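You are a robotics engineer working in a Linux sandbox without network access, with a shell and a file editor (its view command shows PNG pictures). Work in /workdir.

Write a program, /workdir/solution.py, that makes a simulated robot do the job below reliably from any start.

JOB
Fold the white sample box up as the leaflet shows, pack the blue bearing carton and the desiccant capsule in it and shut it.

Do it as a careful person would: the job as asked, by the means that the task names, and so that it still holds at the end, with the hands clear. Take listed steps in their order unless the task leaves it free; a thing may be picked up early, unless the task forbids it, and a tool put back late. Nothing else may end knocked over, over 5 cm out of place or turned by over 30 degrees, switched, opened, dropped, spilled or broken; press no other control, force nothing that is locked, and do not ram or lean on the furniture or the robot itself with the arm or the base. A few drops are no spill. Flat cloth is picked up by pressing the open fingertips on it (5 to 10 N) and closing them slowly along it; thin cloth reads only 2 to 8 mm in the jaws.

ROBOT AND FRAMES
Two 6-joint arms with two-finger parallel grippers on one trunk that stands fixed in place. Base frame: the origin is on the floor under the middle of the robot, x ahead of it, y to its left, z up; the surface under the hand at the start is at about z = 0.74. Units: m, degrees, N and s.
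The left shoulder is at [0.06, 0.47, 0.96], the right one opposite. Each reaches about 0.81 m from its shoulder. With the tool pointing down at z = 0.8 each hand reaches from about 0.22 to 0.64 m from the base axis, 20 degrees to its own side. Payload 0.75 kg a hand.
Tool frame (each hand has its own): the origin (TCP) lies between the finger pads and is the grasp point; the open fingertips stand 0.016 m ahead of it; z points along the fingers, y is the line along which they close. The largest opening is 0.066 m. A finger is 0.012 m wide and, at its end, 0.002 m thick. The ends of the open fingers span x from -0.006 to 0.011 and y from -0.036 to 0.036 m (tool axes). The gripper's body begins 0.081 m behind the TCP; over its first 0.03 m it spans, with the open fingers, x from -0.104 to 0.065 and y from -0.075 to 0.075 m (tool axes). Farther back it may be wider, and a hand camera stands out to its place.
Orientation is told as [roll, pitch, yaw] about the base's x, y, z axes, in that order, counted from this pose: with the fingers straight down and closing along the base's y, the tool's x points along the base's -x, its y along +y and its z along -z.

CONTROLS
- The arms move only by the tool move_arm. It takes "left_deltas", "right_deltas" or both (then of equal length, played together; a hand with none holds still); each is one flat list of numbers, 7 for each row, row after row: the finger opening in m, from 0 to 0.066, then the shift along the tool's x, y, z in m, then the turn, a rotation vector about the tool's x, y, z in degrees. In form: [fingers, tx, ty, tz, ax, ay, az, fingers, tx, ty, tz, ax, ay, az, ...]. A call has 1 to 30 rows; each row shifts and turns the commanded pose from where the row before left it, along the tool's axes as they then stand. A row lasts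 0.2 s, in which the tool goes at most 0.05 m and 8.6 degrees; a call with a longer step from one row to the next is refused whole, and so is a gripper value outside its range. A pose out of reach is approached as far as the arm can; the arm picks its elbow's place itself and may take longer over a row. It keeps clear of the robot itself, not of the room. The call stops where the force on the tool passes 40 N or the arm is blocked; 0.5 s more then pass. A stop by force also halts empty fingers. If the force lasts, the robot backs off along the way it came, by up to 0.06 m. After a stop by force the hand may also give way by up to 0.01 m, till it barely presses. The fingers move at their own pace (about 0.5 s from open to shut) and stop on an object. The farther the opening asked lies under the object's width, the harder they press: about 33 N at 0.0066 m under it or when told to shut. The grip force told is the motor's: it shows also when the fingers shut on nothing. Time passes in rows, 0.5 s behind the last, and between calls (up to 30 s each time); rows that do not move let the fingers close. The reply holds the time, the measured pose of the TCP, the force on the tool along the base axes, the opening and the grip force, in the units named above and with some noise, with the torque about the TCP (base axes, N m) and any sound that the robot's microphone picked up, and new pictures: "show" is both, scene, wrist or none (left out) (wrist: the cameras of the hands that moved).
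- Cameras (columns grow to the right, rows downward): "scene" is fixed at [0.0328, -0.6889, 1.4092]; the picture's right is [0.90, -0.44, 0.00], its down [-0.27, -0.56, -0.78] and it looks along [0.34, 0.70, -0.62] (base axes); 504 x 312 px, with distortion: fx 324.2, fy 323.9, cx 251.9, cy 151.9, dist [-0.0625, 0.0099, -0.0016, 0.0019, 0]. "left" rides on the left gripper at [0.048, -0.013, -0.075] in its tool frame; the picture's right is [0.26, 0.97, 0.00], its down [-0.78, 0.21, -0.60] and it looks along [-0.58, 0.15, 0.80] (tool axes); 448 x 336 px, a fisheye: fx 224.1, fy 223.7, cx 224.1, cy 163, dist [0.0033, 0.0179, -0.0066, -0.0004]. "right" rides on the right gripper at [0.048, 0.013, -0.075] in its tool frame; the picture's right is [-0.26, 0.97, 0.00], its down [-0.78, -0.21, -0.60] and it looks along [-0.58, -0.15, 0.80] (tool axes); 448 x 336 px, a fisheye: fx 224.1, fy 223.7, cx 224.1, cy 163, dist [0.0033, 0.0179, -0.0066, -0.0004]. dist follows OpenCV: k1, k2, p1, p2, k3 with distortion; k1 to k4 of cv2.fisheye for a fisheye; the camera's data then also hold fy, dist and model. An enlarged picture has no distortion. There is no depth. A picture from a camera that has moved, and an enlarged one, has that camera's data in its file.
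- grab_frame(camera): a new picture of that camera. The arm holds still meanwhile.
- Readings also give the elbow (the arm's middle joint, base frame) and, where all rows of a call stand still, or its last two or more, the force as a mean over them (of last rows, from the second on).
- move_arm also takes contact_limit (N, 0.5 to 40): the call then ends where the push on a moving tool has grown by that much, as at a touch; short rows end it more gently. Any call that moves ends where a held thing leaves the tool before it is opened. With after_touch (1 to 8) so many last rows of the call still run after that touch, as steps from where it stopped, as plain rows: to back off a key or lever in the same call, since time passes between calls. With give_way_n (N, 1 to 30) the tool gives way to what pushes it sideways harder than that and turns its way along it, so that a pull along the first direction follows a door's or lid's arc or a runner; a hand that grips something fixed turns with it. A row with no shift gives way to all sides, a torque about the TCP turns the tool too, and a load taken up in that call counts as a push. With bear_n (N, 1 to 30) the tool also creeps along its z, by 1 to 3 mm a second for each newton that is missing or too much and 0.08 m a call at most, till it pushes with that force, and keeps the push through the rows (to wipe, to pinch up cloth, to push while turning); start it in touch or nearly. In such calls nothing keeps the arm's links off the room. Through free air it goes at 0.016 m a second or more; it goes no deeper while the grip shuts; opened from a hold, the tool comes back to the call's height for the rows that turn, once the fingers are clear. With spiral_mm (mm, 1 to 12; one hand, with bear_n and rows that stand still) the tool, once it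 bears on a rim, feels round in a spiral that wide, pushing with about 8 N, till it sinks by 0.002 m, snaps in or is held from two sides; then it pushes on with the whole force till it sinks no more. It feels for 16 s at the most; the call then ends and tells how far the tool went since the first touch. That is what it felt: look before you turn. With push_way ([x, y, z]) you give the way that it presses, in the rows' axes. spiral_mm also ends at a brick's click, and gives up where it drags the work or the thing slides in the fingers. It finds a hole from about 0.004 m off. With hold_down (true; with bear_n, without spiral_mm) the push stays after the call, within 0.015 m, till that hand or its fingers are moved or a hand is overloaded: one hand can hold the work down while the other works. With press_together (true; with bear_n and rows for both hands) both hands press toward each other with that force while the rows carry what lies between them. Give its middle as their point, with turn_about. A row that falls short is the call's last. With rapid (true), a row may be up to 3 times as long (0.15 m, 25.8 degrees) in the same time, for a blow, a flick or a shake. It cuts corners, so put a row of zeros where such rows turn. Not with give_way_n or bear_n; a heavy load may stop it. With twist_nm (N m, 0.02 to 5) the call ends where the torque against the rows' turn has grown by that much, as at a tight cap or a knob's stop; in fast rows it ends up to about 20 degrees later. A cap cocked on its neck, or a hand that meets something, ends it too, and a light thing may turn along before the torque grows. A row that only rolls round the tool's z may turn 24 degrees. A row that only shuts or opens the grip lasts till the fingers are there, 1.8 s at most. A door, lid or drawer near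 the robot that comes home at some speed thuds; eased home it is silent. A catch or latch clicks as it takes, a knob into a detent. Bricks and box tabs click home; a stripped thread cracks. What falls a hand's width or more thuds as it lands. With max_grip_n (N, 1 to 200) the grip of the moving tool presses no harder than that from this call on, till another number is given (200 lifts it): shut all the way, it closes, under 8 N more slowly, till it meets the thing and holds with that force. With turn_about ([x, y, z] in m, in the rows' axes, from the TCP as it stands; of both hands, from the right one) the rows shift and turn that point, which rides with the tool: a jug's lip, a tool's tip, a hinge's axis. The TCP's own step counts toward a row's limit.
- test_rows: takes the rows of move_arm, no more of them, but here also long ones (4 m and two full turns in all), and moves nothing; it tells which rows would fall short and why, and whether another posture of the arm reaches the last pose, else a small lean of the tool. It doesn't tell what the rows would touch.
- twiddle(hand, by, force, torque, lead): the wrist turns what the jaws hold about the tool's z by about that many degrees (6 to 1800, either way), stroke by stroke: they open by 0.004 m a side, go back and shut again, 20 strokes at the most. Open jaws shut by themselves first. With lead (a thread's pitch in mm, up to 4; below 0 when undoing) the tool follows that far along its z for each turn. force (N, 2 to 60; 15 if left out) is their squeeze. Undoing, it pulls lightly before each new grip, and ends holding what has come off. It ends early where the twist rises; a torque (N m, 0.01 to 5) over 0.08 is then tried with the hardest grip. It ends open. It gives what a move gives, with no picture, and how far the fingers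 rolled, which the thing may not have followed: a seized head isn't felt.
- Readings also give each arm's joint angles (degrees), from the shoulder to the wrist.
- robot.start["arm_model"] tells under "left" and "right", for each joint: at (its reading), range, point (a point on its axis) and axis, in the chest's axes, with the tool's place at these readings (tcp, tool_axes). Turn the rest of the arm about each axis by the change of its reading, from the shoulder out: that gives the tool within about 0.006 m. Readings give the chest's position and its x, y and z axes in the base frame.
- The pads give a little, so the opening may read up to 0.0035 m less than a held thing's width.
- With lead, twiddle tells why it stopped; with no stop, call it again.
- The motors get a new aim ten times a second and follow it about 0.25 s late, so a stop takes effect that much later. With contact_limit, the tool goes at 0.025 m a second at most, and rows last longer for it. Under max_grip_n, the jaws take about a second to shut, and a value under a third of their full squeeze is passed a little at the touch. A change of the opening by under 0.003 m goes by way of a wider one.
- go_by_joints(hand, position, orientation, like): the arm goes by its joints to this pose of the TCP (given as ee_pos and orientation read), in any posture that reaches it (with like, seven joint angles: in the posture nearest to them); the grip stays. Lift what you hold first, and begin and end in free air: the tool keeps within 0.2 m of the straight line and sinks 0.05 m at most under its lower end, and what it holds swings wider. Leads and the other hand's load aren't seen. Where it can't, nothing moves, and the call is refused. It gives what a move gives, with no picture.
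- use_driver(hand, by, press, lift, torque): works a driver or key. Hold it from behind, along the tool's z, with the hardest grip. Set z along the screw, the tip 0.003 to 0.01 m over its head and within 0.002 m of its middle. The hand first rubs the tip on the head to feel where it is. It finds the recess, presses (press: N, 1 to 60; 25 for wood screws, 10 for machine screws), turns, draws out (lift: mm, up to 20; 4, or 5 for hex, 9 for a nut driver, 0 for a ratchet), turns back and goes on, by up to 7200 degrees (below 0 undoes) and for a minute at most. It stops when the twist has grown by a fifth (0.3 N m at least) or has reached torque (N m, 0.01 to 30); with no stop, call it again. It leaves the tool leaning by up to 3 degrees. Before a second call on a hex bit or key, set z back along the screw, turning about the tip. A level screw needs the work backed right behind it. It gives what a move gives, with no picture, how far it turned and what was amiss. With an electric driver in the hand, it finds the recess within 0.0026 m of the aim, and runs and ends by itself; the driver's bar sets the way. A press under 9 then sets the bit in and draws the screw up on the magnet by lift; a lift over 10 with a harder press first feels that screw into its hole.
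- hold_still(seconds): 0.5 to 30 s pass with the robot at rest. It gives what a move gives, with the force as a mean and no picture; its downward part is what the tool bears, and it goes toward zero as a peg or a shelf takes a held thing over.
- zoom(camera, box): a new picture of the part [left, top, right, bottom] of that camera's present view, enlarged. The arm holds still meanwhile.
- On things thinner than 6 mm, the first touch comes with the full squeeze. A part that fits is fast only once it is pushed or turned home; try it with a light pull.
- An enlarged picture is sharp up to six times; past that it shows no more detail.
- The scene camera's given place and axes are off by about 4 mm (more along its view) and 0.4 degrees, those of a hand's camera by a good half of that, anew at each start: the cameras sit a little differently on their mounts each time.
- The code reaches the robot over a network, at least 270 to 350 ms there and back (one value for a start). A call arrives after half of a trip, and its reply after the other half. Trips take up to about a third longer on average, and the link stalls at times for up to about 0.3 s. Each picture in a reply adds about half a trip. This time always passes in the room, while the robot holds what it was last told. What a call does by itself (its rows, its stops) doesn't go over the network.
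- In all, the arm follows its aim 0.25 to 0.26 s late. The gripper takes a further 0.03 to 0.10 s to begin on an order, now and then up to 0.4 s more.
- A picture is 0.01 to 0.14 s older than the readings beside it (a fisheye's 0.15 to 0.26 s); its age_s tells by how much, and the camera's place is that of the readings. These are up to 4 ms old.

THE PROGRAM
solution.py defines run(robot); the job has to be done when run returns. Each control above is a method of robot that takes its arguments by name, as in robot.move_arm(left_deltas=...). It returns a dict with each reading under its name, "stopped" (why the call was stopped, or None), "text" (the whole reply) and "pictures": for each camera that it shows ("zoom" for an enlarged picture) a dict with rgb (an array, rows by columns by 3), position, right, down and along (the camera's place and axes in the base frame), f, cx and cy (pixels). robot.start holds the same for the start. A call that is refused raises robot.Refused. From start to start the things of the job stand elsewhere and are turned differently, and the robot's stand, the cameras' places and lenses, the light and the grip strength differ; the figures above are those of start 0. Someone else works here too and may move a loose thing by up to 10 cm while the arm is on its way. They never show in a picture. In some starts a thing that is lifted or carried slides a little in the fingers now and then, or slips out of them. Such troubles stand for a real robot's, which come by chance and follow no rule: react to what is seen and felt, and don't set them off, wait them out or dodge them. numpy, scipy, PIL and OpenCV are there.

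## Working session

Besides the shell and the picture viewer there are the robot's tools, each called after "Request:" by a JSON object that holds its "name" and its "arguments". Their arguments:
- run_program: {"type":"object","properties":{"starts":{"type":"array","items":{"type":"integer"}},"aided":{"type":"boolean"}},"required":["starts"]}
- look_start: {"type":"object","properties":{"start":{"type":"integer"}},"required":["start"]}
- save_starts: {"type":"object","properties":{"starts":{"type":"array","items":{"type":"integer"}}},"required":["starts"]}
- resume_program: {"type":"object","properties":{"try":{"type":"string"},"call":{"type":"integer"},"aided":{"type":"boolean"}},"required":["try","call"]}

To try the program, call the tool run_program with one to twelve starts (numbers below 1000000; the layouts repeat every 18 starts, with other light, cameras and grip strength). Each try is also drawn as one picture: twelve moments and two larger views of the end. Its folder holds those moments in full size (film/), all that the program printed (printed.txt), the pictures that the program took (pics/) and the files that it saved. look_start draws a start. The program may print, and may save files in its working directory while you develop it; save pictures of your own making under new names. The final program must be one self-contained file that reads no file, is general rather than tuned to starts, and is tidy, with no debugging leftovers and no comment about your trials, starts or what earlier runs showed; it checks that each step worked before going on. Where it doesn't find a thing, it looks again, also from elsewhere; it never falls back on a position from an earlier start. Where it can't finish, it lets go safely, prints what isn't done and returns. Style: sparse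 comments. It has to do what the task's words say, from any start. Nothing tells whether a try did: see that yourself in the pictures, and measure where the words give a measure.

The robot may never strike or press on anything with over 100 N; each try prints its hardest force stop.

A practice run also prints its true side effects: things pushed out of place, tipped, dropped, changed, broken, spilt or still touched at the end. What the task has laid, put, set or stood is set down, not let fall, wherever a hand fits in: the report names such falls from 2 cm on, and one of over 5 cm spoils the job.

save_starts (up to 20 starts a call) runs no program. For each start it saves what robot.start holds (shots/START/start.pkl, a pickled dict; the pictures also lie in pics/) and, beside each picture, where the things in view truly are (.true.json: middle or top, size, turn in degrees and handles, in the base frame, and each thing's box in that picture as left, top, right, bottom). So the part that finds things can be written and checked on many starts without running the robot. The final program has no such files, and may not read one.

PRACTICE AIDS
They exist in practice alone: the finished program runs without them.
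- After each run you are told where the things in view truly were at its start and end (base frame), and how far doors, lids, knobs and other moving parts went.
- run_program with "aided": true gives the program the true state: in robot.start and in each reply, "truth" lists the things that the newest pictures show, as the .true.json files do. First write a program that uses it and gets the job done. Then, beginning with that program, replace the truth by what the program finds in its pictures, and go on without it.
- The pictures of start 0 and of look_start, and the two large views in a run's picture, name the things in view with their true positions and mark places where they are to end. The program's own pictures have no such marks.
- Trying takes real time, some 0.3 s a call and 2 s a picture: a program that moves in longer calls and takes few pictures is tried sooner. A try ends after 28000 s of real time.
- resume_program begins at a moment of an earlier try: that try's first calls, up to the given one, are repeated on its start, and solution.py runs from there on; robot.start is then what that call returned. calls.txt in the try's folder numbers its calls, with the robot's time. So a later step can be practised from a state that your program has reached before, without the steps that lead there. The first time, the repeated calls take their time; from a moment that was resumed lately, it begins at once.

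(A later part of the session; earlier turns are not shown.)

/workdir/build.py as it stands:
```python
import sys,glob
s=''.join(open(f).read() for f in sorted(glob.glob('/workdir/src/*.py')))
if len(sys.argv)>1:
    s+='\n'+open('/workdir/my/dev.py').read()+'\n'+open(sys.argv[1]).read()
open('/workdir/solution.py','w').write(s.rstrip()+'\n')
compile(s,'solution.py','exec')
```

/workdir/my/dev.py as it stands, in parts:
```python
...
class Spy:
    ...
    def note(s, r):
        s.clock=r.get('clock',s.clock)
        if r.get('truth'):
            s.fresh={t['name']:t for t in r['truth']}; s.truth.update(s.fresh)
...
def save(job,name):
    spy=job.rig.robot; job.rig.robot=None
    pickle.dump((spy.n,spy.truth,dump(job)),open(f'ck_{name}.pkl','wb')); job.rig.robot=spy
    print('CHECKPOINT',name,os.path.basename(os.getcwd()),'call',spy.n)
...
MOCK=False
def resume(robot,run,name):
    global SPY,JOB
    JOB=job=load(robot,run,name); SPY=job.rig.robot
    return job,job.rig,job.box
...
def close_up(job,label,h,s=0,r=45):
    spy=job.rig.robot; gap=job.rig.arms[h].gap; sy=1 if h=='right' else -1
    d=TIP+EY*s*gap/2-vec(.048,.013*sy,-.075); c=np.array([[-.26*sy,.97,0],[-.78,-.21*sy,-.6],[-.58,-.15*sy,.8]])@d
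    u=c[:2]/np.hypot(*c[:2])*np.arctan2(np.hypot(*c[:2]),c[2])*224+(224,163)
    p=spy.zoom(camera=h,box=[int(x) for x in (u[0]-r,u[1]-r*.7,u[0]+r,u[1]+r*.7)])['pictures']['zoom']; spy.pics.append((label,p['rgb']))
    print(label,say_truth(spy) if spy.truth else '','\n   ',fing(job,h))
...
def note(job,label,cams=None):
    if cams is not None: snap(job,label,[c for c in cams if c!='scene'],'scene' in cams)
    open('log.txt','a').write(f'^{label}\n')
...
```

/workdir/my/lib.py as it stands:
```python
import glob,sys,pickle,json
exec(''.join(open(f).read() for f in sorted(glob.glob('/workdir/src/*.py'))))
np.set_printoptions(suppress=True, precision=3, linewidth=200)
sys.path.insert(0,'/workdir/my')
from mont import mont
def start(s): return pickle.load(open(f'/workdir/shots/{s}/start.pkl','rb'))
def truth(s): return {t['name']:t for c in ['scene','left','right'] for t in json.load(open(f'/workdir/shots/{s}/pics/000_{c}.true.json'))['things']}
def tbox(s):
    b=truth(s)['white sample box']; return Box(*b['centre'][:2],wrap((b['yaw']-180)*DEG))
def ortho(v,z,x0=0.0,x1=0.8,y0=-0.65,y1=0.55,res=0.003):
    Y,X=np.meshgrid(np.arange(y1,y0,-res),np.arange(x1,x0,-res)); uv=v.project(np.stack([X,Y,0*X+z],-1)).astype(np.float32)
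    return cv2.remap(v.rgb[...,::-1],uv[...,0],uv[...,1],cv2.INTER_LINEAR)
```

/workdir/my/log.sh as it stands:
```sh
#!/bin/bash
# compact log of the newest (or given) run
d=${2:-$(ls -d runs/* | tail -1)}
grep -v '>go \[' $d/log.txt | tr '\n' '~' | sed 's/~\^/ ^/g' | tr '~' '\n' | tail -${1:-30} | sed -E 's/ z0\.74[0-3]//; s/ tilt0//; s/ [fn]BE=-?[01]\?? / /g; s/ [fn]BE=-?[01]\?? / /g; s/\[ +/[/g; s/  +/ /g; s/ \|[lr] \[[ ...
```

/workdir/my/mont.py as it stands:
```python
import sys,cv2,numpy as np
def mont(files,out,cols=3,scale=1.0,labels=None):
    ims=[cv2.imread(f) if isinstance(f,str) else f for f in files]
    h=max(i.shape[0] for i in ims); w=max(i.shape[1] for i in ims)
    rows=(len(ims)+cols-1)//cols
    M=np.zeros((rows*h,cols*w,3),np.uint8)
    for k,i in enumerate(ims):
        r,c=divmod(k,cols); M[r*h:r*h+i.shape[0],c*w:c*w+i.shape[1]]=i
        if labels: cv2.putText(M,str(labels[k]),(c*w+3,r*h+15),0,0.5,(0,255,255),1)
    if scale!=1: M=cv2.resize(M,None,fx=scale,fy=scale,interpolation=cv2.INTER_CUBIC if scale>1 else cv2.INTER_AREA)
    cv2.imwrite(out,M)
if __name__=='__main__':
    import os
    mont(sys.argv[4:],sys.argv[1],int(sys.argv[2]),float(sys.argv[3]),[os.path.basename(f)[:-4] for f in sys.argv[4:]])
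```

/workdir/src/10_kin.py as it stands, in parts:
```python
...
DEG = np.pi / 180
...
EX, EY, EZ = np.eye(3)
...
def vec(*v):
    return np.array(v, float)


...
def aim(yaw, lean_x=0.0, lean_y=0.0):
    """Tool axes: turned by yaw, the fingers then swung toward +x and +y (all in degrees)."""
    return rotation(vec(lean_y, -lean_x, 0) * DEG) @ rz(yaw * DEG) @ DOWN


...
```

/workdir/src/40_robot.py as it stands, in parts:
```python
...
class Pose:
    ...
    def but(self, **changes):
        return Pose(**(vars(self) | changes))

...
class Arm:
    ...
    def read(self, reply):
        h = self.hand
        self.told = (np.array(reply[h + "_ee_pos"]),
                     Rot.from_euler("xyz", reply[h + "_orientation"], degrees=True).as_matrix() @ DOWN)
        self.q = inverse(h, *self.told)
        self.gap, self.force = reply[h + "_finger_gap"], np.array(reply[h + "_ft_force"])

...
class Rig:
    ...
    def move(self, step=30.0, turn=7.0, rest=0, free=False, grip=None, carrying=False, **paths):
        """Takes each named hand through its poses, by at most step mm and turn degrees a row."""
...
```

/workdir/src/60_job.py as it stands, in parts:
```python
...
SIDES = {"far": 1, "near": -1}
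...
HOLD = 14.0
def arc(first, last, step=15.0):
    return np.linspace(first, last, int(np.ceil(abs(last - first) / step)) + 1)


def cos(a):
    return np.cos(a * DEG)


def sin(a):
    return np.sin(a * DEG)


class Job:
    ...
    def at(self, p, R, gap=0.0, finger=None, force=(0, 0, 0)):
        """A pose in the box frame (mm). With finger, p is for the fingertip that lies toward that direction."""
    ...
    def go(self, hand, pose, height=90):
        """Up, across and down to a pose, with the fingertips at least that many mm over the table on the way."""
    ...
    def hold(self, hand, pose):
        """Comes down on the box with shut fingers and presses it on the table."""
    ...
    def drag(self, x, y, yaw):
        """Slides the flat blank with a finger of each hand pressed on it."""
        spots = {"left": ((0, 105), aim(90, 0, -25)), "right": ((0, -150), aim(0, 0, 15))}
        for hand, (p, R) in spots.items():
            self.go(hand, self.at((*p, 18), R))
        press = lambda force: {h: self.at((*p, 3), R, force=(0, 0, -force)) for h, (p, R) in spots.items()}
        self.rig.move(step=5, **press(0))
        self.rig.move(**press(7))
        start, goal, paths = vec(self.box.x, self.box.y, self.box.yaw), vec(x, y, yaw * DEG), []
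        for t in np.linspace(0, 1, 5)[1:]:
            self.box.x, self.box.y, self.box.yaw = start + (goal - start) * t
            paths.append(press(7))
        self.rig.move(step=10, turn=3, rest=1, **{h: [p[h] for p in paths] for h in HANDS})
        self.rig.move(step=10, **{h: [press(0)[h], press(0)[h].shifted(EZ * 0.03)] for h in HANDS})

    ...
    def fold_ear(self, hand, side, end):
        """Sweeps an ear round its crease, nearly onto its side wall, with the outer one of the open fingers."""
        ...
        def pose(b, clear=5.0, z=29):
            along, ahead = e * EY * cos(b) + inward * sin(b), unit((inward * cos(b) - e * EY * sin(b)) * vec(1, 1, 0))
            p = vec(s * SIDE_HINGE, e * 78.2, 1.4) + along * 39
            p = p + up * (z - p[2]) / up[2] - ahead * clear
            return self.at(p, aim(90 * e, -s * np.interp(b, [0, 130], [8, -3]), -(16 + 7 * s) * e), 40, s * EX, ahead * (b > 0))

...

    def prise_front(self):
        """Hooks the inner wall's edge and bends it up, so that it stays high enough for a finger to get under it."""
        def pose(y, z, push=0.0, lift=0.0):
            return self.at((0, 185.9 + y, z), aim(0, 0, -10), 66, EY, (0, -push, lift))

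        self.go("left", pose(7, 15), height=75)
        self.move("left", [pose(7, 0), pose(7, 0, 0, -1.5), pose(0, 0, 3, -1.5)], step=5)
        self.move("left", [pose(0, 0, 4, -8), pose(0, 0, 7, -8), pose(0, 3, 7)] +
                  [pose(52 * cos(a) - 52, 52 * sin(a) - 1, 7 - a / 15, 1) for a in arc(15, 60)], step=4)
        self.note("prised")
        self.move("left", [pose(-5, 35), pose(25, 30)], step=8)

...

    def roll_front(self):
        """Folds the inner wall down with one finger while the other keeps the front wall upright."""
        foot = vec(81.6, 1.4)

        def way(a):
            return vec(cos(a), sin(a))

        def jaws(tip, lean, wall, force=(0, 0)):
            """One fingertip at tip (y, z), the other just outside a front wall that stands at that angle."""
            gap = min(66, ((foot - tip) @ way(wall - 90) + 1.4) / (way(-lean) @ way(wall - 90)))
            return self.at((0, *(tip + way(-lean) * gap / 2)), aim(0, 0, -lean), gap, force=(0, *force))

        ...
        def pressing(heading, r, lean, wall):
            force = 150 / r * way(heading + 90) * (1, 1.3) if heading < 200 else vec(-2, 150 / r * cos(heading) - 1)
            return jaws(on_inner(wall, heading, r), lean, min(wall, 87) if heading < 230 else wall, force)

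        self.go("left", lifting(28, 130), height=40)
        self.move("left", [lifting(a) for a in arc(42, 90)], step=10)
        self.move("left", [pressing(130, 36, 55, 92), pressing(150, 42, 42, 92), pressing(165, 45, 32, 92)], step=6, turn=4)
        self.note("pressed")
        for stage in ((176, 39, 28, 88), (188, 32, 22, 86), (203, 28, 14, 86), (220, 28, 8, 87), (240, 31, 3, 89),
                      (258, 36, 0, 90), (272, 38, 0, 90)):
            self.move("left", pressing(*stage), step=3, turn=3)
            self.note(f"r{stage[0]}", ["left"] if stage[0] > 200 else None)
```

Request:
{"name": "resume_program", "arguments": {"try": "062_start3", "call": 131, "aided": true}}

```text
start 3: the program ran to its end; ended at 329 s after 8 calls; force stops 0; side effects: sample box is still touched; sample box inner is still touched; picture: runs/063_start3/film.png
truly, at the start (base frame, m): white sample box middle [0.365, -0.04, 0.741], turned -171.0 degrees; blue bearing carton middle [0.42, 0.308, 0.75], turned -102.0 degrees; white sample box inside top [0.365, -0.042, 0.743], turned -171.0 degrees; desiccant capsule middle [0.245, 0.352, 0.75], turned 86.0 degrees; white sample box right side middle [0.265, -0.056, 0.741], turned to -0.0 degrees (shut 90.0, open 0.0); white sample box front wall middle [0.347, 0.065, 0.741], turned to -0.0 degrees (shut 90.0, open 0.0); white sample box left side middle [0.464, -0.023, 0.741], turned to -0.0 degrees (shut 90.0, open 0.0); white sample box wall top middle [0.343, 0.092, 0.741], turned to -0.0 degrees (shut 90.0, open 0.0); white sample box back wall middle [0.382, -0.145, 0.741], turned to -0.0 degrees (shut 90.0, open 0.0); white sample box right front ear middle [0.247, 0.05, 0.741],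 turned to -0.0 degrees (shut 90.0, open 0.0); white sample box right back ear middle [0.282, -0.161, 0.741], turned to 0.0 degrees (shut 90.0, open 0.0); white sample box inner wall middle [0.338, 0.12, 0.741], turned to 0.0 degrees (shut 90.0, open 0.0); white sample box left front ear middle [0.447, 0.083, 0.741], turned to -0.0 degrees (shut 90.0, open 0.0); white sample box left back ear middle [0.482, -0.128, 0.741], turned to 0.0 degrees (shut 90.0, open 0.0); white sample box lid middle [0.399, -0.244, 0.741], turned to 0.0 degrees (shut 90.0, open 0.0); white sample box right lid wing middle [0.309, -0.262, 0.741], turned to 0.0 degrees (shut 90.0, open 0.0)
truly, at the end (base frame, m): white sample box middle [0.35, -0.075, 0.741], turned 179.0 degrees; blue bearing carton middle [0.42, 0.308, 0.75], turned -102.0 degrees; white sample box inside top [0.35, -0.077, 0.743], turned 179.0 degrees; desiccant capsule middle [0.245, 0.352, 0.75], turned 86.0 degrees; white sample box wall top middle [0.352, 0.005, 0.791], turned to 88.9 degrees (shut 90.0, open 0.0); white sample box inner wall middle [0.352, -0.014, 0.772], turned to 54.4 degrees (shut 90.0, open 0.0); white sample box front wall middle [0.352, 0.007, 0.766], turned to 87.8 degrees (shut 90.0, open 0.0); white sample box right front ear middle [0.305, 0.004, 0.766], turned to 89.5 degrees (shut 90.0, open 0.0); white sample box back wall middle [0.348, -0.182, 0.742], turned to 0.4 degrees (shut 90.0, open 0.0); white sample box left side middle [0.427, -0.077, 0.766], turned to 89.6 degrees (shut 90.0, open 0.0); white sample box right side middle [0.274, -0.073, 0.766], turned to 89.6 degrees (shut 90.0, open 0.0); white sample box left back ear middle [0.438, -0.18, 0.766], turned to -29.1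 degrees (shut 90.0, open 0.0); white sample box right back ear middle [0.256, -0.174, 0.766], turned to -34.4 degrees (shut 90.0, open 0.0); white sample box lid middle [0.345, -0.283, 0.742], turned to -0.4 degrees (shut 90.0, open 0.0); white sample box left lid wing middle [0.436, -0.288, 0.742], turned to 0.3 degrees (shut 90.0, open 0.0); white sample box right lid wing middle [0.254, -0.283, 0.742], turned to 1.2 degrees (shut 90.0, open 0.0)
truly, parts that move: white sample box right side turns from 90 (shut) to 0 (open) degrees: -0 at the start, -0 to 90 on the way, 89.6 at the end; white sample box front wall turns from 90 (shut) to 0 (open) degrees: -0 at the start, -0 to 91.6 on the way, 87.8 at the end; white sample box left side turns from 90 (shut) to 0 (open) degrees: -0 at the start, -0 to 90 on the way, 89.6 at the end; white sample box wall top turns from 90 (shut) to 0 (open) degrees: -0 at the start, -0 to 97.1 on the way, 88.9 at the end; white sample box back wall turns from 90 (shut) to 0 (open) degrees: -0 at the start, -0 to 1.1 on the way, 0.4 at the end; white sample box right front ear turns from 90 (shut) to 0 (open) degrees: -0 at the start, -0 to 105.7 on the way, 89.5 at the end; white sample box right back ear turns from 90 (shut) to 0 (open) degrees: 0 at the start, -34.4 to 0 on the way, -34.4 at the end; white sample box inner wall turns from 90 (shut) to 0 (open) degrees: 0 at the start, 0 to 65.5 on the way, 54.4 at the end
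CHECKPOINT click 063_start3 call 139
```

```bash
cd /workdir && my/log.sh 30; grep -i -E 'click|sound|heard' runs/063_start3/text.txt
```

```text
 [132] .351 -0.075 -1.1 tilt1 F=89 T=96 I=64 B=1 far=90 fFE=90 fBE=-29 near=90 nFE=90 nBE=-34 nW=1? |l*[-7 75 29] e[-7 -3 5] g17 F[-13 17 -3] ^12
 [134] .351 -0.075 -1.1 tilt1 F=89 T=95 I=65 B=1 far=90 fFE=90 fBE=-29 near=90 nFE=90 nBE=-34 nW=1? |l*[-7 75 30] e[-7 -3 6] g17 F[-11 16 -3] ^7
 [136] .351 -0.075 -1.5 tilt1 F=89 T=95 I=65 B=1 far=90 fFE=90 fBE=-29 near=90 nFE=90 nBE=-34 nW=1? |l*[-7 75 30] e[-7 -3 6] g17 F[-11 14 -3] ^0
 [138] .350 -0.075 -1.1 F=88 T=89 I=55 far=90 fFE=90 fBE=-29 near=90 nFE=90 nBE=-34 nW=1? |l*[-5 75 31] e[-5 -3 7] g30 F[-1 0 0] ^open
```

```bash
cd /workdir && cat > my/e3.py <<'EOF'
def experiment(robot):
    job,rig,box=resume(robot,'063','click'); job.look()
    P=lambda z,gap,fy=0,fz=0: job.at((0,83.5-gap/2,z),aim(0),gap,force=(0,fy,fz))
    job.move('left',[P(28,40),P(12,40,0,-2)],step=3); job.note('40',['left','right'])
    job.move('left',P(12,28),step=3); job.note('28',['left'])
    job.move('left',P(12,20).but(gap=.012),step=3,rest=1); job.note('20',['left'])
    close_up(job,'z','left',-1,70)
    job.move('left',P(12,12).but(gap=0),step=3,rest=2); job.note('0',['left'])
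    close_up(job,'z','left',-1,70)
    job.move('left',P(12,10,8).but(gap=0),step=3,rest=2); job.note('0',['left'])
    job.move('left',P(12,30),step=3,rest=2); job.note('open',['left'])
    save(job,'click')
EOF
python3 build.py my/e3.py
```

```text
(no output)
```

Request:
{"name": "resume_program", "arguments": {"try": "063_start3", "call": 139, "aided": true}}

```text
start 3: the program ran to its end; ended at 348 s after 16 calls; force stops 0; side effects: sample box is still touched; sample box front is still touched; picture: runs/064_start3/film.png
truly, at the start (base frame, m): white sample box middle [0.365, -0.04, 0.741], turned -171.0 degrees; blue bearing carton middle [0.42, 0.308, 0.75], turned -102.0 degrees; white sample box inside top [0.365, -0.042, 0.743], turned -171.0 degrees; desiccant capsule middle [0.245, 0.352, 0.75], turned 86.0 degrees; white sample box right side middle [0.265, -0.056, 0.741], turned to -0.0 degrees (shut 90.0, open 0.0); white sample box front wall middle [0.347, 0.065, 0.741], turned to -0.0 degrees (shut 90.0, open 0.0); white sample box left side middle [0.464, -0.023, 0.741], turned to -0.0 degrees (shut 90.0, open 0.0); white sample box wall top middle [0.343, 0.092, 0.741], turned to -0.0 degrees (shut 90.0, open 0.0); white sample box back wall middle [0.382, -0.145, 0.741], turned to -0.0 degrees (shut 90.0, open 0.0); white sample box right front ear middle [0.247, 0.05, 0.741], turned to -0.0 degrees (shut 90.0, open 0.0); white sample box right back ear middle [0.282, -0.161, 0.741], turned to 0.0 degrees (shut 90.0, open 0.0); white sample box inner wall middle [0.338, 0.12, 0.741], turned to 0.0 degrees (shut 90.0, open 0.0); white sample box left front ear middle [0.447, 0.083, 0.741], turned to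 -0.0 degrees (shut 90.0, open 0.0); white sample box left back ear middle [0.482, -0.128, 0.741], turned to 0.0 degrees (shut 90.0, open 0.0); white sample box lid middle [0.399, -0.244, 0.741], turned to 0.0 degrees (shut 90.0, open 0.0); white sample box right lid wing middle [0.309, -0.262, 0.741], turned to 0.0 degrees (shut 90.0, open 0.0)
truly, at the end (base frame, m): white sample box middle [0.35, -0.069, 0.741], turned 178.0 degrees; blue bearing carton middle [0.42, 0.308, 0.75], turned -102.0 degrees; white sample box inside top [0.35, -0.071, 0.743], turned 178.0 degrees; desiccant capsule middle [0.245, 0.352, 0.75], turned 86.0 degrees; white sample box inner wall middle [0.353, 0.005, 0.768], turned to 104.4 degrees (shut 90.0, open 0.0); white sample box front wall middle [0.353, 0.012, 0.766], turned to 89.7 degrees (shut 90.0, open 0.0); white sample box wall top middle [0.353, 0.009, 0.791], turned to 74.5 degrees (shut 90.0, open 0.0); white sample box left front ear middle [0.401, 0.007, 0.767], turned to 89.7 degrees (shut 90.0, open 0.0); white sample box back wall middle [0.347, -0.175, 0.741], turned to 0.2 degrees (shut 90.0, open 0.0); white sample box right front ear middle [0.305, 0.011, 0.767], turned to 89.7 degrees (shut 90.0, open 0.0); white sample box left side middle [0.427, -0.072, 0.766], turned to 88.5 degrees (shut 90.0, open 0.0); white sample box right side middle [0.273, -0.067, 0.766], turned to 88.5 degrees (shut 90.0, open 0.0); white sample box left back ear middle [0.437, -0.175, 0.766], turned to -29.1 degrees (shut 90.0, open 0.0); white sample box right back ear middle [0.254, -0.167, 0.765], turned to -34.3 degrees (shut 90.0, open 0.0); white sample box lid middle [0.343, -0.276, 0.742], turned to -0.2 degrees (shut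 90.0, open 0.0); white sample box left lid wing middle [0.434, -0.283, 0.742], turned to 0.3 degrees (shut 90.0, open 0.0)
truly, parts that move: white sample box right side turns from 90 (shut) to 0 (open) degrees: -0 at the start, -0 to 89.9 on the way, 88.5 at the end; white sample box front wall turns from 90 (shut) to 0 (open) degrees: -0 at the start, -0 to 90 on the way, 89.7 at the end; white sample box left side turns from 90 (shut) to 0 (open) degrees: -0 at the start, -0 to 90 on the way, 88.5 at the end; white sample box wall top turns from 90 (shut) to 0 (open) degrees: -0 at the start, -0 to 96.1 on the way, 74.5 at the end; white sample box back wall turns from 90 (shut) to 0 (open) degrees: -0 at the start, -0 to 1.1 on the way, 0.2 at the end; white sample box right front ear turns from 90 (shut) to 0 (open) degrees: -0 at the start, -0 to 89.7 on the way, 89.7 at the end; white sample box right back ear turns from 90 (shut) to 0 (open) degrees: 0 at the start, -34.4 to 0 on the way, -34.3 at the end; white sample box inner wall turns from 90 (shut) to 0 (open) degrees: 0 at the start, 0 to 110.9 on the way, 104.4 at the end
z [148|339s] box 0.351 -0.076 z0.741 -1.7 tilt0 F=90 T=70 I=109 far=88 fFE=90? fBE=-29 near=88 nFE=90 nBE=-34 nW=1 
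    l+[-0.9 83.3 11.3] -[-0.9 71.3 11.3] lean[-0.7  0.2] g12.0 F[-10.  19.   1.]
z [151|342s] box 0.351 -0.076 z0.741 -1.7 tilt0 F=90 T=69 I=111 far=88 fFE=90? fBE=-29 near=88 nFE=90 nBE=-34 nW=1 
    l+[-0.5 82.6 11.5] -[-0.5 74.4 11.5] lean[-0.7  0.3] g8.2 F[ 13. -20.  -6.]
CHECKPOINT click 064_start3 call 155
```

```bash
cd /workdir && my/log.sh 30; grep -i -E 'click|sound|heard' runs/064_start3/text.txt; grep left_gripper_force runs/064_start3/text.txt | tr '\n' ' '
```

```text
 [140] .350 -0.075 -1.5 F=88 T=84 I=60 far=89 fFE=90? fBE=-29 near=89 nFE=89 nBE=-34 nW=1 |l*[0 67 10] e[0 3 -2] g40 F[-1 -0 5] ^40
 [143] .351 -0.076 -1.5 F=88 T=88 I=72 far=89 fFE=90? fBE=-29 near=89 nFE=90 nBE=-34 nW=1 |l*[-1 71 7] e[-1 1 -5] g26 F[15 -25 -9] ^28
 [145] .351 -0.076 -1.7 F=90 T=70 I=109 far=88 fFE=90? fBE=-29 near=88 nFE=90 nBE=-34 nW=1 |l*[0 78 10] e[0 4 -2] g12 F[-1 1 -0] stopped in row 3 (left hand): the held thing left the tool; the commanded pose is now the m
 [146] .351 -0.076 -1.7 F=90 T=70 I=109 far=88 fFE=90? fBE=-29 near=88 nFE=90 nBE=-34 nW=1 |l*[-1 77 11] e[-1 4 -1] g12 F[-10 19 1] |r*[-2 -45 3] e[1 -2 0] g0 F[-7 -6 28] ^20
 [149] .351 -0.076 -1.7 F=90 T=69 I=111 far=88 fFE=90? fBE=-29 near=88 nFE=90 nBE=-34 nW=1 |l*[-1 78 12] e[-1 1 -0] g8 F[13 -20 -6] ^0
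 [152] .349 -0.070 -1.1 F=90 T=70 I=110 far=88 fFE=90? fBE=-29 near=88 nFE=90 nBE=-34 nW=1 |l*[-3 85 12] e[-3 7 -0] g8 F[9 -32 -3] ^0
 [154] .350 -0.069 -1.7 F=90 T=74 I=104 far=88 fFE=90? fBE=-29 near=88 nFE=90 nBE=-34 nW=1 |l*[4 74 15] e[4 6 3] g31 F[-8 15 5] ^open
left_gripper_force: 0.8 left_gripper_force: 2.1 left_gripper_force: 0.1 left_gripper_force: 2.0 left_gripper_force: 27.4 left_gripper_force: 26.8 left_gripper_force: 1.8 
```

View /workdir/my/sheet.png

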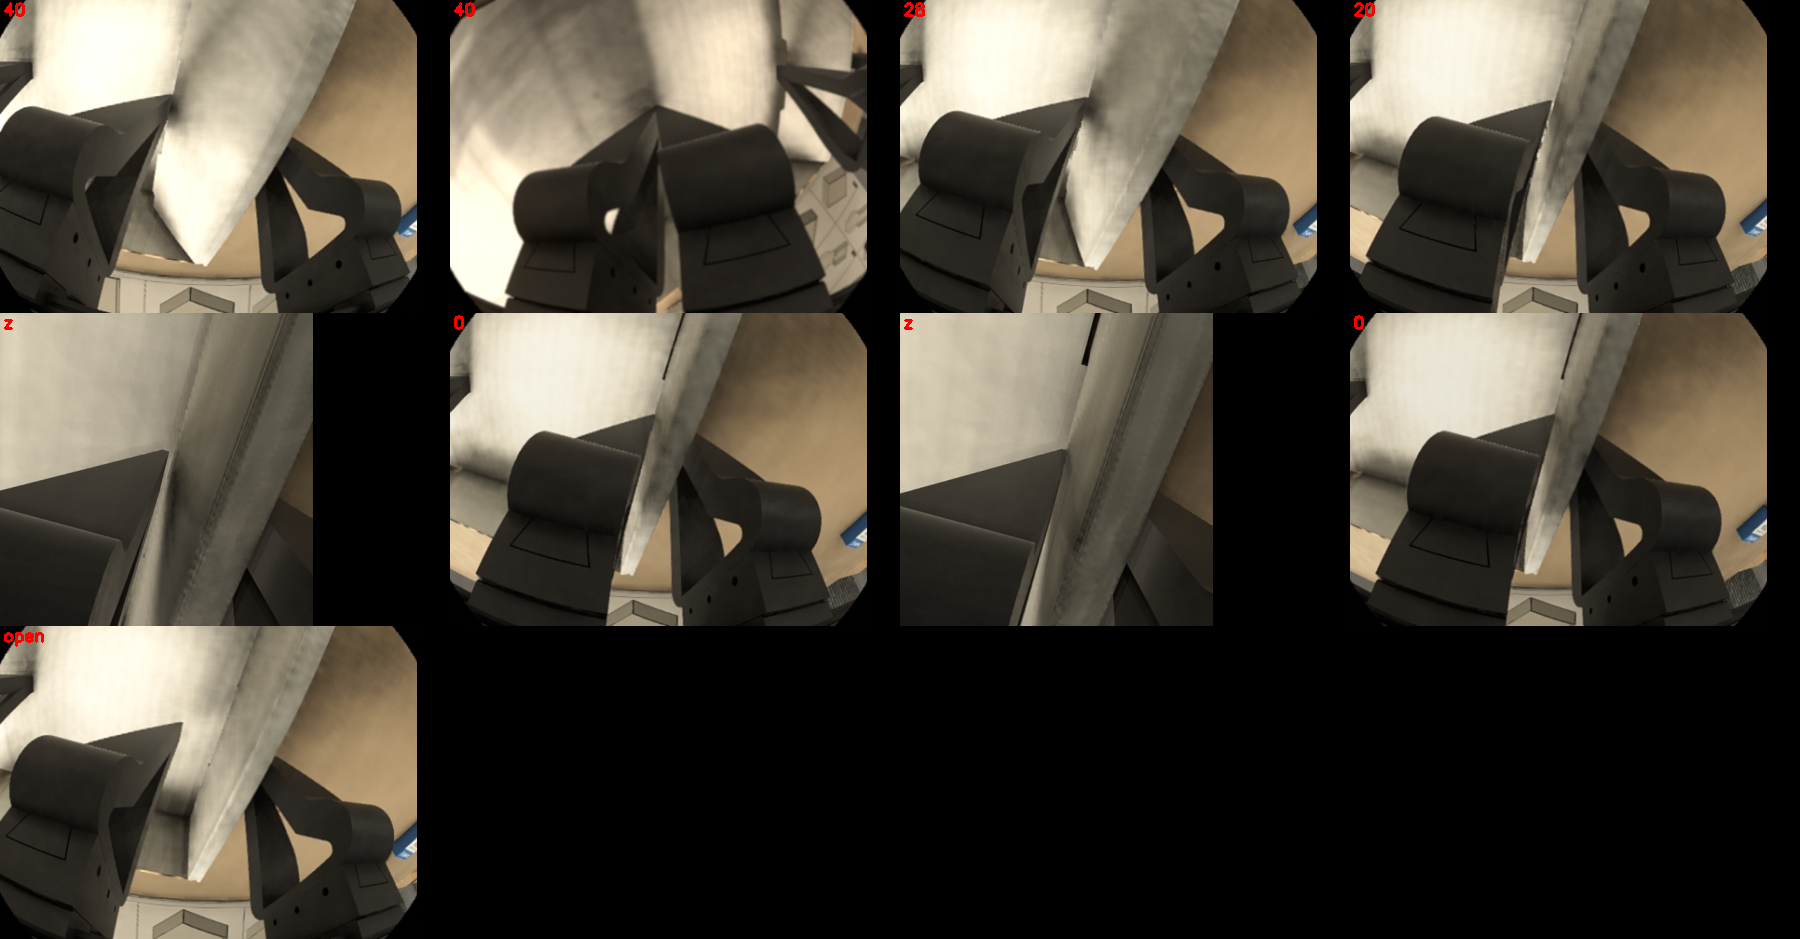

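```bash
cd /workdir && cat > my/e3.py <<'EOF'
def experiment(robot):
    job,rig,box=resume(robot,'064','click'); job.look()
    job.move('left',job.at((0,76,70),aim(0),31),step=10); job.note('up',['left']); job.look()
    P=lambda z,f,x=0: job.at((x,76,z),aim(90),0,force=(0,0,-f))
    job.move('left',[P(70,0),P(58,0)],step=10); job.move('left',P(53,0),step=3)
    for f in (6,12,18,24):
        job.move('left',P(52,f),step=3,rest=1); job.note(f'{f}')
    job.move('left',[P(52,0),P(70,0)],step=10); job.note('end',['left','scene'])
    save(job,'click')
EOF
python3 build.py my/e3.py
```

```text
(no output)
```

Request:
{"name": "resume_program", "arguments": {"try": "064_start3", "call": 155, "aided": true}}

```text
start 3: the program ran to its end; ended at 364 s after 11 calls; force stops 0; side effects: sample box is still touched; picture: runs/065_start3/film.png
truly, at the start (base frame, m): white sample box middle [0.365, -0.04, 0.741], turned -171.0 degrees; blue bearing carton middle [0.42, 0.308, 0.75], turned -102.0 degrees; white sample box inside top [0.365, -0.042, 0.743], turned -171.0 degrees; desiccant capsule middle [0.245, 0.352, 0.75], turned 86.0 degrees; white sample box right side middle [0.265, -0.056, 0.741], turned to -0.0 degrees (shut 90.0, open 0.0); white sample box front wall middle [0.347, 0.065, 0.741], turned to -0.0 degrees (shut 90.0, open 0.0); white sample box left side middle [0.464, -0.023, 0.741], turned to -0.0 degrees (shut 90.0, open 0.0); white sample box wall top middle [0.343, 0.092, 0.741], turned to -0.0 degrees (shut 90.0, open 0.0); white sample box back wall middle [0.382, -0.145, 0.741], turned to -0.0 degrees (shut 90.0, open 0.0); white sample box right front ear middle [0.247, 0.05, 0.741], turned to -0.0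 degrees (shut 90.0, open 0.0); white sample box right back ear middle [0.282, -0.161, 0.741], turned to 0.0 degrees (shut 90.0, open 0.0); white sample box inner wall middle [0.338, 0.12, 0.741], turned to 0.0 degrees (shut 90.0, open 0.0); white sample box left front ear middle [0.447, 0.083, 0.741], turned to -0.0 degrees (shut 90.0, open 0.0); white sample box left back ear middle [0.482, -0.128, 0.741], turned to 0.0 degrees (shut 90.0, open 0.0); white sample box lid middle [0.399, -0.244, 0.741], turned to 0.0 degrees (shut 90.0, open 0.0); white sample box right lid wing middle [0.309, -0.262, 0.741], turned to 0.0 degrees (shut 90.0, open 0.0)
truly, at the end (base frame, m): white sample box middle [0.35, -0.07, 0.741], turned 178.0 degrees; blue bearing carton middle [0.42, 0.308, 0.75], turned -102.0 degrees; white sample box inside top [0.35, -0.071, 0.743], turned 178.0 degrees; desiccant capsule middle [0.245, 0.352, 0.75], turned 86.0 degrees; white sample box wall top middle [0.353, 0.009, 0.791], turned to 90.0 degrees (shut 90.0, open 0.0); white sample box back wall middle [0.347, -0.176, 0.742], turned to 0.3 degrees (shut 90.0, open 0.0); white sample box front wall middle [0.353, 0.012, 0.766], turned to 89.4 degrees (shut 90.0, open 0.0); white sample box inner wall middle [0.353, 0.005, 0.766], turned to 89.1 degrees (shut 90.0, open 0.0); white sample box right front ear middle [0.305, 0.01, 0.766], turned to 89.6 degrees (shut 90.0, open 0.0); white sample box left side middle [0.427, -0.072, 0.766], turned to 89.2 degrees (shut 90.0, open 0.0); white sample box right side middle [0.273, -0.067, 0.766], turned to 89.2 degrees (shut 90.0, open 0.0); white sample box left back ear middle [0.437, -0.175, 0.766], turned to -29.1 degrees (shut 90.0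, open 0.0); white sample box right back ear middle [0.254, -0.167, 0.766], turned to -34.3 degrees (shut 90.0, open 0.0); white sample box lid middle [0.343, -0.277, 0.742], turned to -0.3 degrees (shut 90.0, open 0.0); white sample box left lid wing middle [0.434, -0.283, 0.742], turned to 0.3 degrees (shut 90.0, open 0.0); white sample box right lid wing middle [0.252, -0.277, 0.742], turned to 1.1 degrees (shut 90.0, open 0.0)
truly, parts that move: white sample box right side turns from 90 (shut) to 0 (open) degrees: -0 at the start, -0 to 89.6 on the way, 89.2 at the end; white sample box front wall turns from 90 (shut) to 0 (open) degrees: -0 at the start, -0 to 90 on the way, 89.4 at the end; white sample box left side turns from 90 (shut) to 0 (open) degrees: -0 at the start, -0 to 89.6 on the way, 89.2 at the end; white sample box wall top turns from 90 (shut) to 0 (open) degrees: -0 at the start, -0 to 90 on the way, 90 at the end; white sample box back wall turns from 90 (shut) to 0 (open) degrees: -0 at the start, -0 to 0.4 on the way, 0.3 at the end; white sample box right front ear turns from 90 (shut) to 0 (open) degrees: -0 at the start, -0 to 89.7 on the way, 89.6 at the end; white sample box right back ear turns from 90 (shut) to 0 (open) degrees: 0 at the start, -34.4 to 0 on the way, -34.3 at the end; white sample box inner wall turns from 90 (shut) to 0 (open) degrees: 0 at the start, 0 to 110.9 on the way, 89.1 at the end
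   ## heard click, click
CHECKPOINT click 065_start3 call 166
```

```bash
cd /workdir && my/log.sh 30; grep -i -E 'click|sound|heard' runs/065_start3/text.txt
```

```text
 [156] .350 -0.069 -1.7 F=90 T=75 I=104 far=88 fFE=90? fBE=-29 near=88 nFE=90 nBE=-34 nW=1 |l*[-2 77 68] e[-2 1 -2] g30 F[9 -16 -4] ^up
 [158] .350 -0.069 -1.7 F=90 T=75 I=104 far=88 fFE=90? fBE=-29 near=88 nFE=90 nBE=-34 nW=1 |l*[-1 77 63] e[-1 1 5] g0 F[2 -3 5] 
 [159] .350 -0.069 -1.7 F=90 T=75 I=104 far=88 fFE=90? fBE=-29 near=88 nFE=90 nBE=-34 nW=1 |l*[-1 77 58] e[-1 1 5] g0 F[2 -2 5] 
 [160] .350 -0.069 -1.7 F=90 T=81 I=98 far=89 fFE=90? fBE=-29 near=89 nFE=90 nBE=-34 nW=1 |l*[-2 78 53] e[-2 2 1] g0 F[2 -3 11] ^6
 [161] .350 -0.070 -1.7 F=90 T=84 I=96 far=89 fFE=90? fBE=-29 near=89 nFE=90 nBE=-34 nW=1 |l*[-2 78 53] e[-2 2 1] g0 F[-6 8 16] ^12
 [162] .350 -0.070 -1.7 F=90 T=89 I=90 far=89 fFE=90? fBE=-29 near=89 nFE=90 nBE=-34 nW=1 |l*[-2 78 52] e[-2 2 0] g0 F[-7 11 24] ^18
 [163] .350 -0.070 -1.7 F=90 T=90 I=89 far=89 fFE=90? fBE=-29 near=89 nFE=90 nBE=-34 nW=1 |l*[-2 78 52] e[-2 2 0] g0 F[-7 13 29] ^24
 [164] .350 -0.070 -1.7 F=89 T=90 I=89 far=89 fFE=90? fBE=-29 near=89 nFE=90 nBE=-34 nW=1 |l*[-1 77 72] e[-1 1 2] g0 F[-1 0 -7] ^end
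heard: click, click
```

```bash
cd /workdir
python3 - <<'EOF'
s=open('src/60_job.py').read()
a=s.index('    def prise_front(self):'); b=s.index('    def roll_front(self):')
new='''    def prise(self, end):
        """Hooks the blank's end and bends it up, so that it stays high enough for a finger to get under it."""
        hand, e, edge, r = ("left", 1, 185.9, 52) if end == "front" else ("right", -1, 324.7, 41)

        def pose(y, z, push=0.0, lift=0.0):
            return self.at((0, e * (edge + y), z), aim(0, 0, -10 * e), 66, e * EY, (0, -e * push, lift))

        self.go(hand, pose(7, 15), height=75)
        self.move(hand, [pose(7, 0), pose(7, 0, 0, -1.5), pose(0, 0, 3, -1.5)], step=5)
        self.move(hand, [pose(0, 0, 4, -8), pose(0, 0, 7, -8), pose(0, 3, 7)] +
                  [pose(r * cos(a) - r, r * sin(a) - 1, 7 - a / 15, 1) for a in arc(15, 60)], step=4)
        self.note("prised")
        self.move(hand, [pose(-5, 35), pose(25, 30)], step=8)

    def scoop(self, e, x, y, z, force=(0, 0, 0), yaw=0):
        """An open hand laid low at one end of the box, so that its lower finger is a ramp; y counts outward."""
        return self.at((x, e * y, z), aim(yaw, 0, -54 * e), 66, e * EY, vec(*force) * (1, e, 1))

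    def swung(self, e, hinge, a, r, force=0.0):
        return self.scoop(e, 0, hinge + r * cos(a), 1.4 + r * sin(a), (0, -force * sin(a), force * cos(a)))

    def raise_front(self):
        self.go("left", self.scoop(1, 0, 212, 12), height=25)
        self.move("left", [self.scoop(1, 0, y, z, (0, -f, f / 2)) for y, z, f in
                           ((205, 2, 0), (174, 2, 0), (168, 11, 1), (155, 20, 2))], step=5)
        self.note("under")
        self.move("left", [self.swung(1, 81.6, a, 60, 2) for a in arc(28, 94)], step=8)
        self.note("90")
        self.move("left", [self.swung(1, 81.6, a, r) for a, r in ((60, 62), (35, 70), (18, 125), (25, 140))], step=15)
        self.box.angles["front"] = 45

    def raise_back(self):
        self.go("right", self.scoop(-1, 0, 345, 12), height=25)
        self.move("right", [self.scoop(-1, 0, y, z) for y, z in ((340, 2), (310, 2), (303, 12), (288, 35))], step=5)
        self.note("under")
        self.move("right", [self.swung(-1, 81.6, a, 200, 1) for a in arc(18, 100)], step=20)
        self.note("90")
        self.move("right", [self.swung(-1, 81.6, a, r) for a, r in ((80, 200), (60, 200), (40, 205), (30, 270))], step=25)
        self.box.angles["back"] = 45

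    def on_lid(self, a, force=0.0):
        """The left hand's shut fingers on the inside of the lid, which lies open at that angle."""
        return self.at((0, -172, 3 + 92 * np.tan(a * DEG)), aim(-90, 0, -35), force=(0, 0, -force))

    def fold_wing(self, side):
        """Puts a finger under the raised wing, lays the lid on the table, and turns the wing over onto the lid."""
        s, y, r = SIDES[side], 253, 30

        def pose(a, force=0.0):
            behind = np.interp(a, [0, 45, 90, 135, 180], [8.5, 13, 11.5, 7.5, 3.4])
            p = vec(71.9, 1.4) + r * vec(cos(a), sin(a)) + behind * vec(sin(a), -cos(a))
            return self.scoop(-1, s * p[0], y, p[1], (-s * force * sin(a), 0, force * cos(a)))

        self.move("left", self.on_lid(8, 1), step=10)
        self.go("right", self.scoop(-1, s * 103, 300, 8), height=25)
        self.move("right", pose(18), step=10)
        self.note("under")
        self.move("left", [self.on_lid(0, 2), self.on_lid(0, HOLD)], step=5)
        self.note("down")
        self.move("right", [pose(a, 3.5) for a in arc(30, 165)] + [pose(176, 7)], step=6, rest=1)
        self.note("over")
        self.move("right", [pose(a) for a in arc(160, 70, 20)] + [self.scoop(-1, s * 100, 350, 40)], step=15)
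        self.box.angles[side + " wing"] = 90

    def fold_flap(self):
        self.go("right", self.scoop(-1, 0, 345, 12), height=25)
        self.move("right", [self.scoop(-1, 0, y, 2) for y in (340, 312)], step=6)
        self.move("right", [self.swung(-1, 283.6, a, 29, 3) for a in arc(20, 112)], step=6)
        self.note("flap")
        self.move("right", [self.swung(-1, 283.6, a, r) for a, r in ((75, 29), (40, 31), (20, 70))], step=12)
        self.box.angles["flap"] = 55

'''
s=s[:a]+new+s[b:]
a=s.index('        for stage in ((176, 39')
s=s[:a]+'''        self.move("left", [pressing(176, 39, 28, 88), pressing(188, 32, 22, 86), pressing(203, 29, 14, 86)], step=3, turn=3)
        self.note("203")
        self.move("left", [jaws(vec(50, 33), 6, 88, (-1, -6)), jaws(vec(49, 22), 0, 90, (0, -5)),
                           jaws(vec(49, 10), 0, 90, (0, -2))], step=4, turn=3)
        self.note("down")
        self.pinch_front()

    def pinch_front(self):
        def pose(gap, z=10):
            return self.at((0, 83.5 - max(gap, 10) / 2, z), aim(0), gap)

        self.move("left", [pose(26), pose(18), pose(0)], step=4, rest=2)
        self.note("pinched")
        self.move("left", [pose(30), pose(30, 66)], step=15)
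        self.box.angles.update(front=90, top=80, inner=100)

    def seat_tabs(self):
        def pose(z, force=0.0):
            return self.at((0, 76.5, z), aim(90), force=(0, 0, -force))

        self.go("left", pose(62), height=66)
        self.move("left", [pose(53)] + [pose(52, f) for f in arc(3, 22, 2.5)], step=4, rest=1)
        self.note("seated")
        self.move("left", [pose(52), pose(70)], step=10)
        self.box.angles.update(top=90, inner=90)
'''
s=s.replace('''        spots = {"left": ((0, 105), aim(90, 0, -25)), "right": ((0, -150), aim(0, 0, 15))}
''','''        spots = {"left": ((0, 105), aim(90, 0, -25)), "right": ((0, -150), aim(0, 0, 15))}
        if self.box.angles["front"] > 15:
            spots["left"] = ((0, 28), aim(90, 0, -15))
''')
open('src/60_job.py','w').write(s)
EOF
cat > my/e3.py <<'EOF'
def experiment(robot):
    job,rig,box=resume(robot,'065','click'); job.look()
    job.drag(0.35,0.03,0); job.look()
    job.hold('left',job.at((0,28,3),aim(90,0,-15),force=(0,0,-HOLD)))
    for name in SIDES:
        job.fold_ear('right',name,'back'); job.look()
    save(job,'ears')
    job.prise('back'); job.look()
    job.raise_back(); job.note('back',['scene']); job.look()
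    save(job,'back')
    if not MOCK: return
    job.go('left',job.on_lid(50),height=75)
    job.move('left',job.on_lid(8,1)); job.box.angles['back']=0
    for name in SIDES:
        job.fold_wing(name)
    job.fold_flap()
EOF
python3 build.py my/e3.py && LIM=8 LX=.4925 python3 my/mock.py 3
```

```text
  ! fold_ear:762 hands=0(l:lens r:lens)
  ! fold_ear:765 hands=2(l:lens r:lens)
CHECKPOINT ears mock call 180
CHECKPOINT back mock call 188
  !  joint=4(left q2) box=7(l:root+ b:lid)
  ! fold_wing:832 joint=4(left q2)
  ! go:655<fold_wing:833 leaflet=-28(r:bracket w:leaflet)
  ! fold_wing:834 leaflet=-32(r:bracket w:leaflet)
  ! fold_wing:836 joint=3(left q2) box=1(l:lens b:near back ear)
  ! fold_wing:838 leaflet=-29(r:bracket w:leaflet)
  ! fold_wing:840 leaflet=-12(r:bracket w:leaflet)
  ! fold_wing:832 joint=3(left q2) box=3(l:lens b:near back ear)
  ! go:655<fold_wing:833 leaflet=-8(r:bracket w:leaflet) plate=7(r:lens w:plate)
  ! fold_wing:834 plate=6(r:lens w:plate)
  ! fold_wing:836 joint=3(left q2) box=1(l:lens b:near back ear)
  ! fold_wing:838 plate=6(r:lens w:plate)
clock 128
```

```bash
cd /workdir && cat > my/t.py <<'EOF'
exec(open('/workdir/my/lib.py').read())
for s in range(18):
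    T=truth(s); b=tbox(s)
    o=[f"{s:2d} box {b.x:.3f} {b.y:.3f} {b.yaw/DEG:.0f}"]
    for n,t in T.items():
        if not n.startswith('white sample box'): o.append(f"{n.split()[-1]} {np.round(t.get('centre',t.get('top')),3)} y{t.get('yaw')}"+(f" sz{t['size']}" if s==0 else ''))
    print(' | '.join(o))
EOF
python3 my/t.py
```

```text
 0 box 0.343 -0.057 -14 | carton [0.365 0.347 0.75 ] y60.0 sz[0.053, 0.053, 0.02] | capsule [0.341 0.203 0.75 ] y69.0 sz[0.037, 0.037, 0.02]
 1 box 0.351 -0.089 8 | carton [0.442 0.104 0.75 ] y-62.0 | capsule [0.291 0.199 0.75 ] y-21.0
 2 box 0.443 -0.219 31 | carton [0.44  0.159 0.75 ] y68.0 | capsule [0.557 0.073 0.75 ] y-76.0
 3 box 0.365 -0.040 9 | carton [0.42  0.308 0.75 ] y-102.0 | capsule [0.245 0.352 0.75 ] y86.0
 4 box 0.359 -0.254 -28 | carton [0.365 0.045 0.75 ] y-134.0 | capsule [0.511 0.024 0.75 ] y-44.0
 5 box 0.361 -0.112 -30 | carton [0.315 0.097 0.75 ] y-123.0 | capsule [0.471 0.118 0.75 ] y140.0
 6 box 0.322 -0.153 -24 | carton [0.342 0.157 0.75 ] y-97.0 | capsule [0.44  0.158 0.75 ] y-120.0 | leaflet [ 0.622 -0.083  0.873] y-83.0
 7 box 0.332 -0.121 -11 | carton [0.445 0.132 0.75 ] y4.0 | capsule [0.42  0.204 0.75 ] y108.0
 8 box 0.344 -0.081 -4 | carton [0.422 0.155 0.75 ] y-72.0 | capsule [0.478 0.235 0.75 ] y71.0
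 9 box 0.366 -0.135 -20 | carton [0.373 0.156 0.75 ] y111.0 | capsule [0.474 0.181 0.75 ] y-137.0
10 box 0.420 -0.074 0 | carton [0.415 0.257 0.75 ] y99.0 | capsule [0.535 0.115 0.75 ] y-140.0
11 box 0.308 -0.089 -31 | carton [0.284 0.296 0.75 ] y-74.0 | capsule [0.35  0.212 0.75 ] y27.0 | leaflet [ 0.589 -0.087  0.873] y-91.0
12 box 0.367 -0.054 -31 | carton [0.301 0.276 0.75 ] y-140.0 | capsule [0.316 0.385 0.75 ] y101.0
13 box 0.436 -0.171 -34 | carton [0.316 0.087 0.75 ] y-97.0 | capsule [0.398 0.146 0.75 ] y-26.0
14 box 0.380 -0.131 -30 | carton [0.344 0.221 0.75 ] y-110.0 | capsule [0.368 0.104 0.75 ] y-147.0
15 box 0.328 -0.040 -37 | carton [0.45  0.221 0.75 ] y174.0 | capsule [0.543 0.084 0.75 ] y-35.0
16 box 0.397 -0.188 -16 | carton [0.284 0.148 0.75 ] y122.0 | capsule [0.231 0.255 0.75 ] y-20.0
17 box 0.396 0.010 15 | carton [0.44  0.274 0.75 ] y77.0 | capsule [0.388 0.353 0.75 ] y138.0
```

```bash
cd /workdir && python3 - <<'EOF'
s=open('src/60_job.py').read()
s=s.replace("return self.at((0, -172, 3 + 92 * np.tan(a * DEG)), aim(-90, 0, -35), force=(0, 0, -force))","return self.at((0, -178, 3 + 96 * np.tan(a * DEG)), aim(-90, 0, -32), force=(0, 0, -force))")
s=s.replace("s, y, r = SIDES[side], 253, 30\n","s, y, r = SIDES[side], 253, 30\n        yaw = 90 + 90 * s\n")
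s=s.replace("(-s * force * sin(a), 0, force * cos(a)))\n\n        self.move(\"left\", self.on_lid(8, 1)","(-s * force * sin(a), 0, force * cos(a)), yaw)\n\n        self.move(\"left\", self.on_lid(8, 1)")
s=s.replace("self.scoop(-1, s * 103, 300, 8), height=25)","self.scoop(-1, s * 103, 300, 8, yaw=yaw), height=25)")
s=s.replace("[self.scoop(-1, s * 100, 350, 40)]","[self.scoop(-1, s * 80, 350, 40, yaw=yaw)]")
open('src/60_job.py','w').write(s)
s=open('my/e3.py').read()
s=s.replace("job.drag(0.35,0.03,0)","job.drag(0.355,0.055,0)").replace("job.at((0,28,3),aim(90,0,-15),force","job.at((0,15,3),aim(0,0,-20),force")
open('my/e3.py','w').write(s)
EOF
python3 build.py my/e3.py && LIM=8 LX=.4925 python3 my/mock.py 3
```

```text
  ! fold_ear:762 hands=5(l:rail r:lens)
  ! fold_ear:765 hands=6(l:rail r:lens)
  ! fold_ear:762 hands=-20(l:rail r:lens)
  ! fold_ear:765 hands=-19(l:rail r:lens)
CHECKPOINT ears mock call 180
CHECKPOINT back mock call 188
  !  box=1(l:root+ b:lid)
  ! go:655<fold_wing:834 leaflet=4(r:lens w:leaflet)
  ! fold_wing:835 leaflet=0(r:lens w:leaflet)
  ! fold_wing:837 box=0(l:lens b:near back ear) joint=5(left q2)
  ! fold_wing:839 leaflet=3(r:lens w:leaflet)
  ! fold_wing:833 joint=5(left q2) box=3(l:lens b:near back ear)
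  ! fold_wing:837 box=0(l:lens b:near back ear) joint=5(left q2)
clock 136
```

```bash
cd /workdir && python3 - <<'EOF'
s=open('src/60_job.py').read()
s=s.replace("(0, -178, 3 + 96 * np.tan","(0, -186, 3 + 104 * np.tan")
s=s.replace("[8, -3]), -(16 + 7 * s) * e), 40","[8, -3]), -(16 + 7 * s) if e > 0 else 22), 40")
open('src/60_job.py','w').write(s)
s=open('my/e3.py').read()
s=s.replace("job.drag(0.355,0.055,0)","job.drag(0.35,0.06,0)").replace("job.at((0,15,3),aim(0,0,-20),force","job.at((0,28,3),aim(90,0,-15),force")
open('my/e3.py','w').write(s)
EOF
python3 build.py my/e3.py && LIM=8 LX=.4925 python3 my/mock.py 3
```

```text
  ! go:655<fold_ear:761 plate=4(r:rail w:plate)
  ! fold_ear:762 plate=4(r:rail w:plate)
CHECKPOINT ears mock call 180
CHECKPOINT back mock call 188
  !  box=-3(l:root+ b:lid)
  ! fold_wing:835 leaflet=5(r:lens w:leaflet)
  ! fold_wing:837 joint=5(left q2) box=2(l:lens b:near back ear)
  ! fold_wing:839 leaflet=7(r:lens w:leaflet)
  ! fold_wing:833 joint=5(left q2) box=4(l:lens b:near back ear)
  ! go:655<fold_wing:834 plate=7(r:lens w:plate)
  ! fold_wing:835 plate=6(r:lens w:plate)
  ! fold_wing:837 joint=5(left q2) box=2(l:lens b:near back ear)
  ! fold_wing:839 plate=6(r:lens w:plate)
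clock 137
```

```bash
cd /workdir && sed -i 's/job.drag(0.35,0.06,0)/job.drag(0.36,0.06,0)/' my/e3.py && python3 build.py my/e3.py
```

```text
(no output)
```

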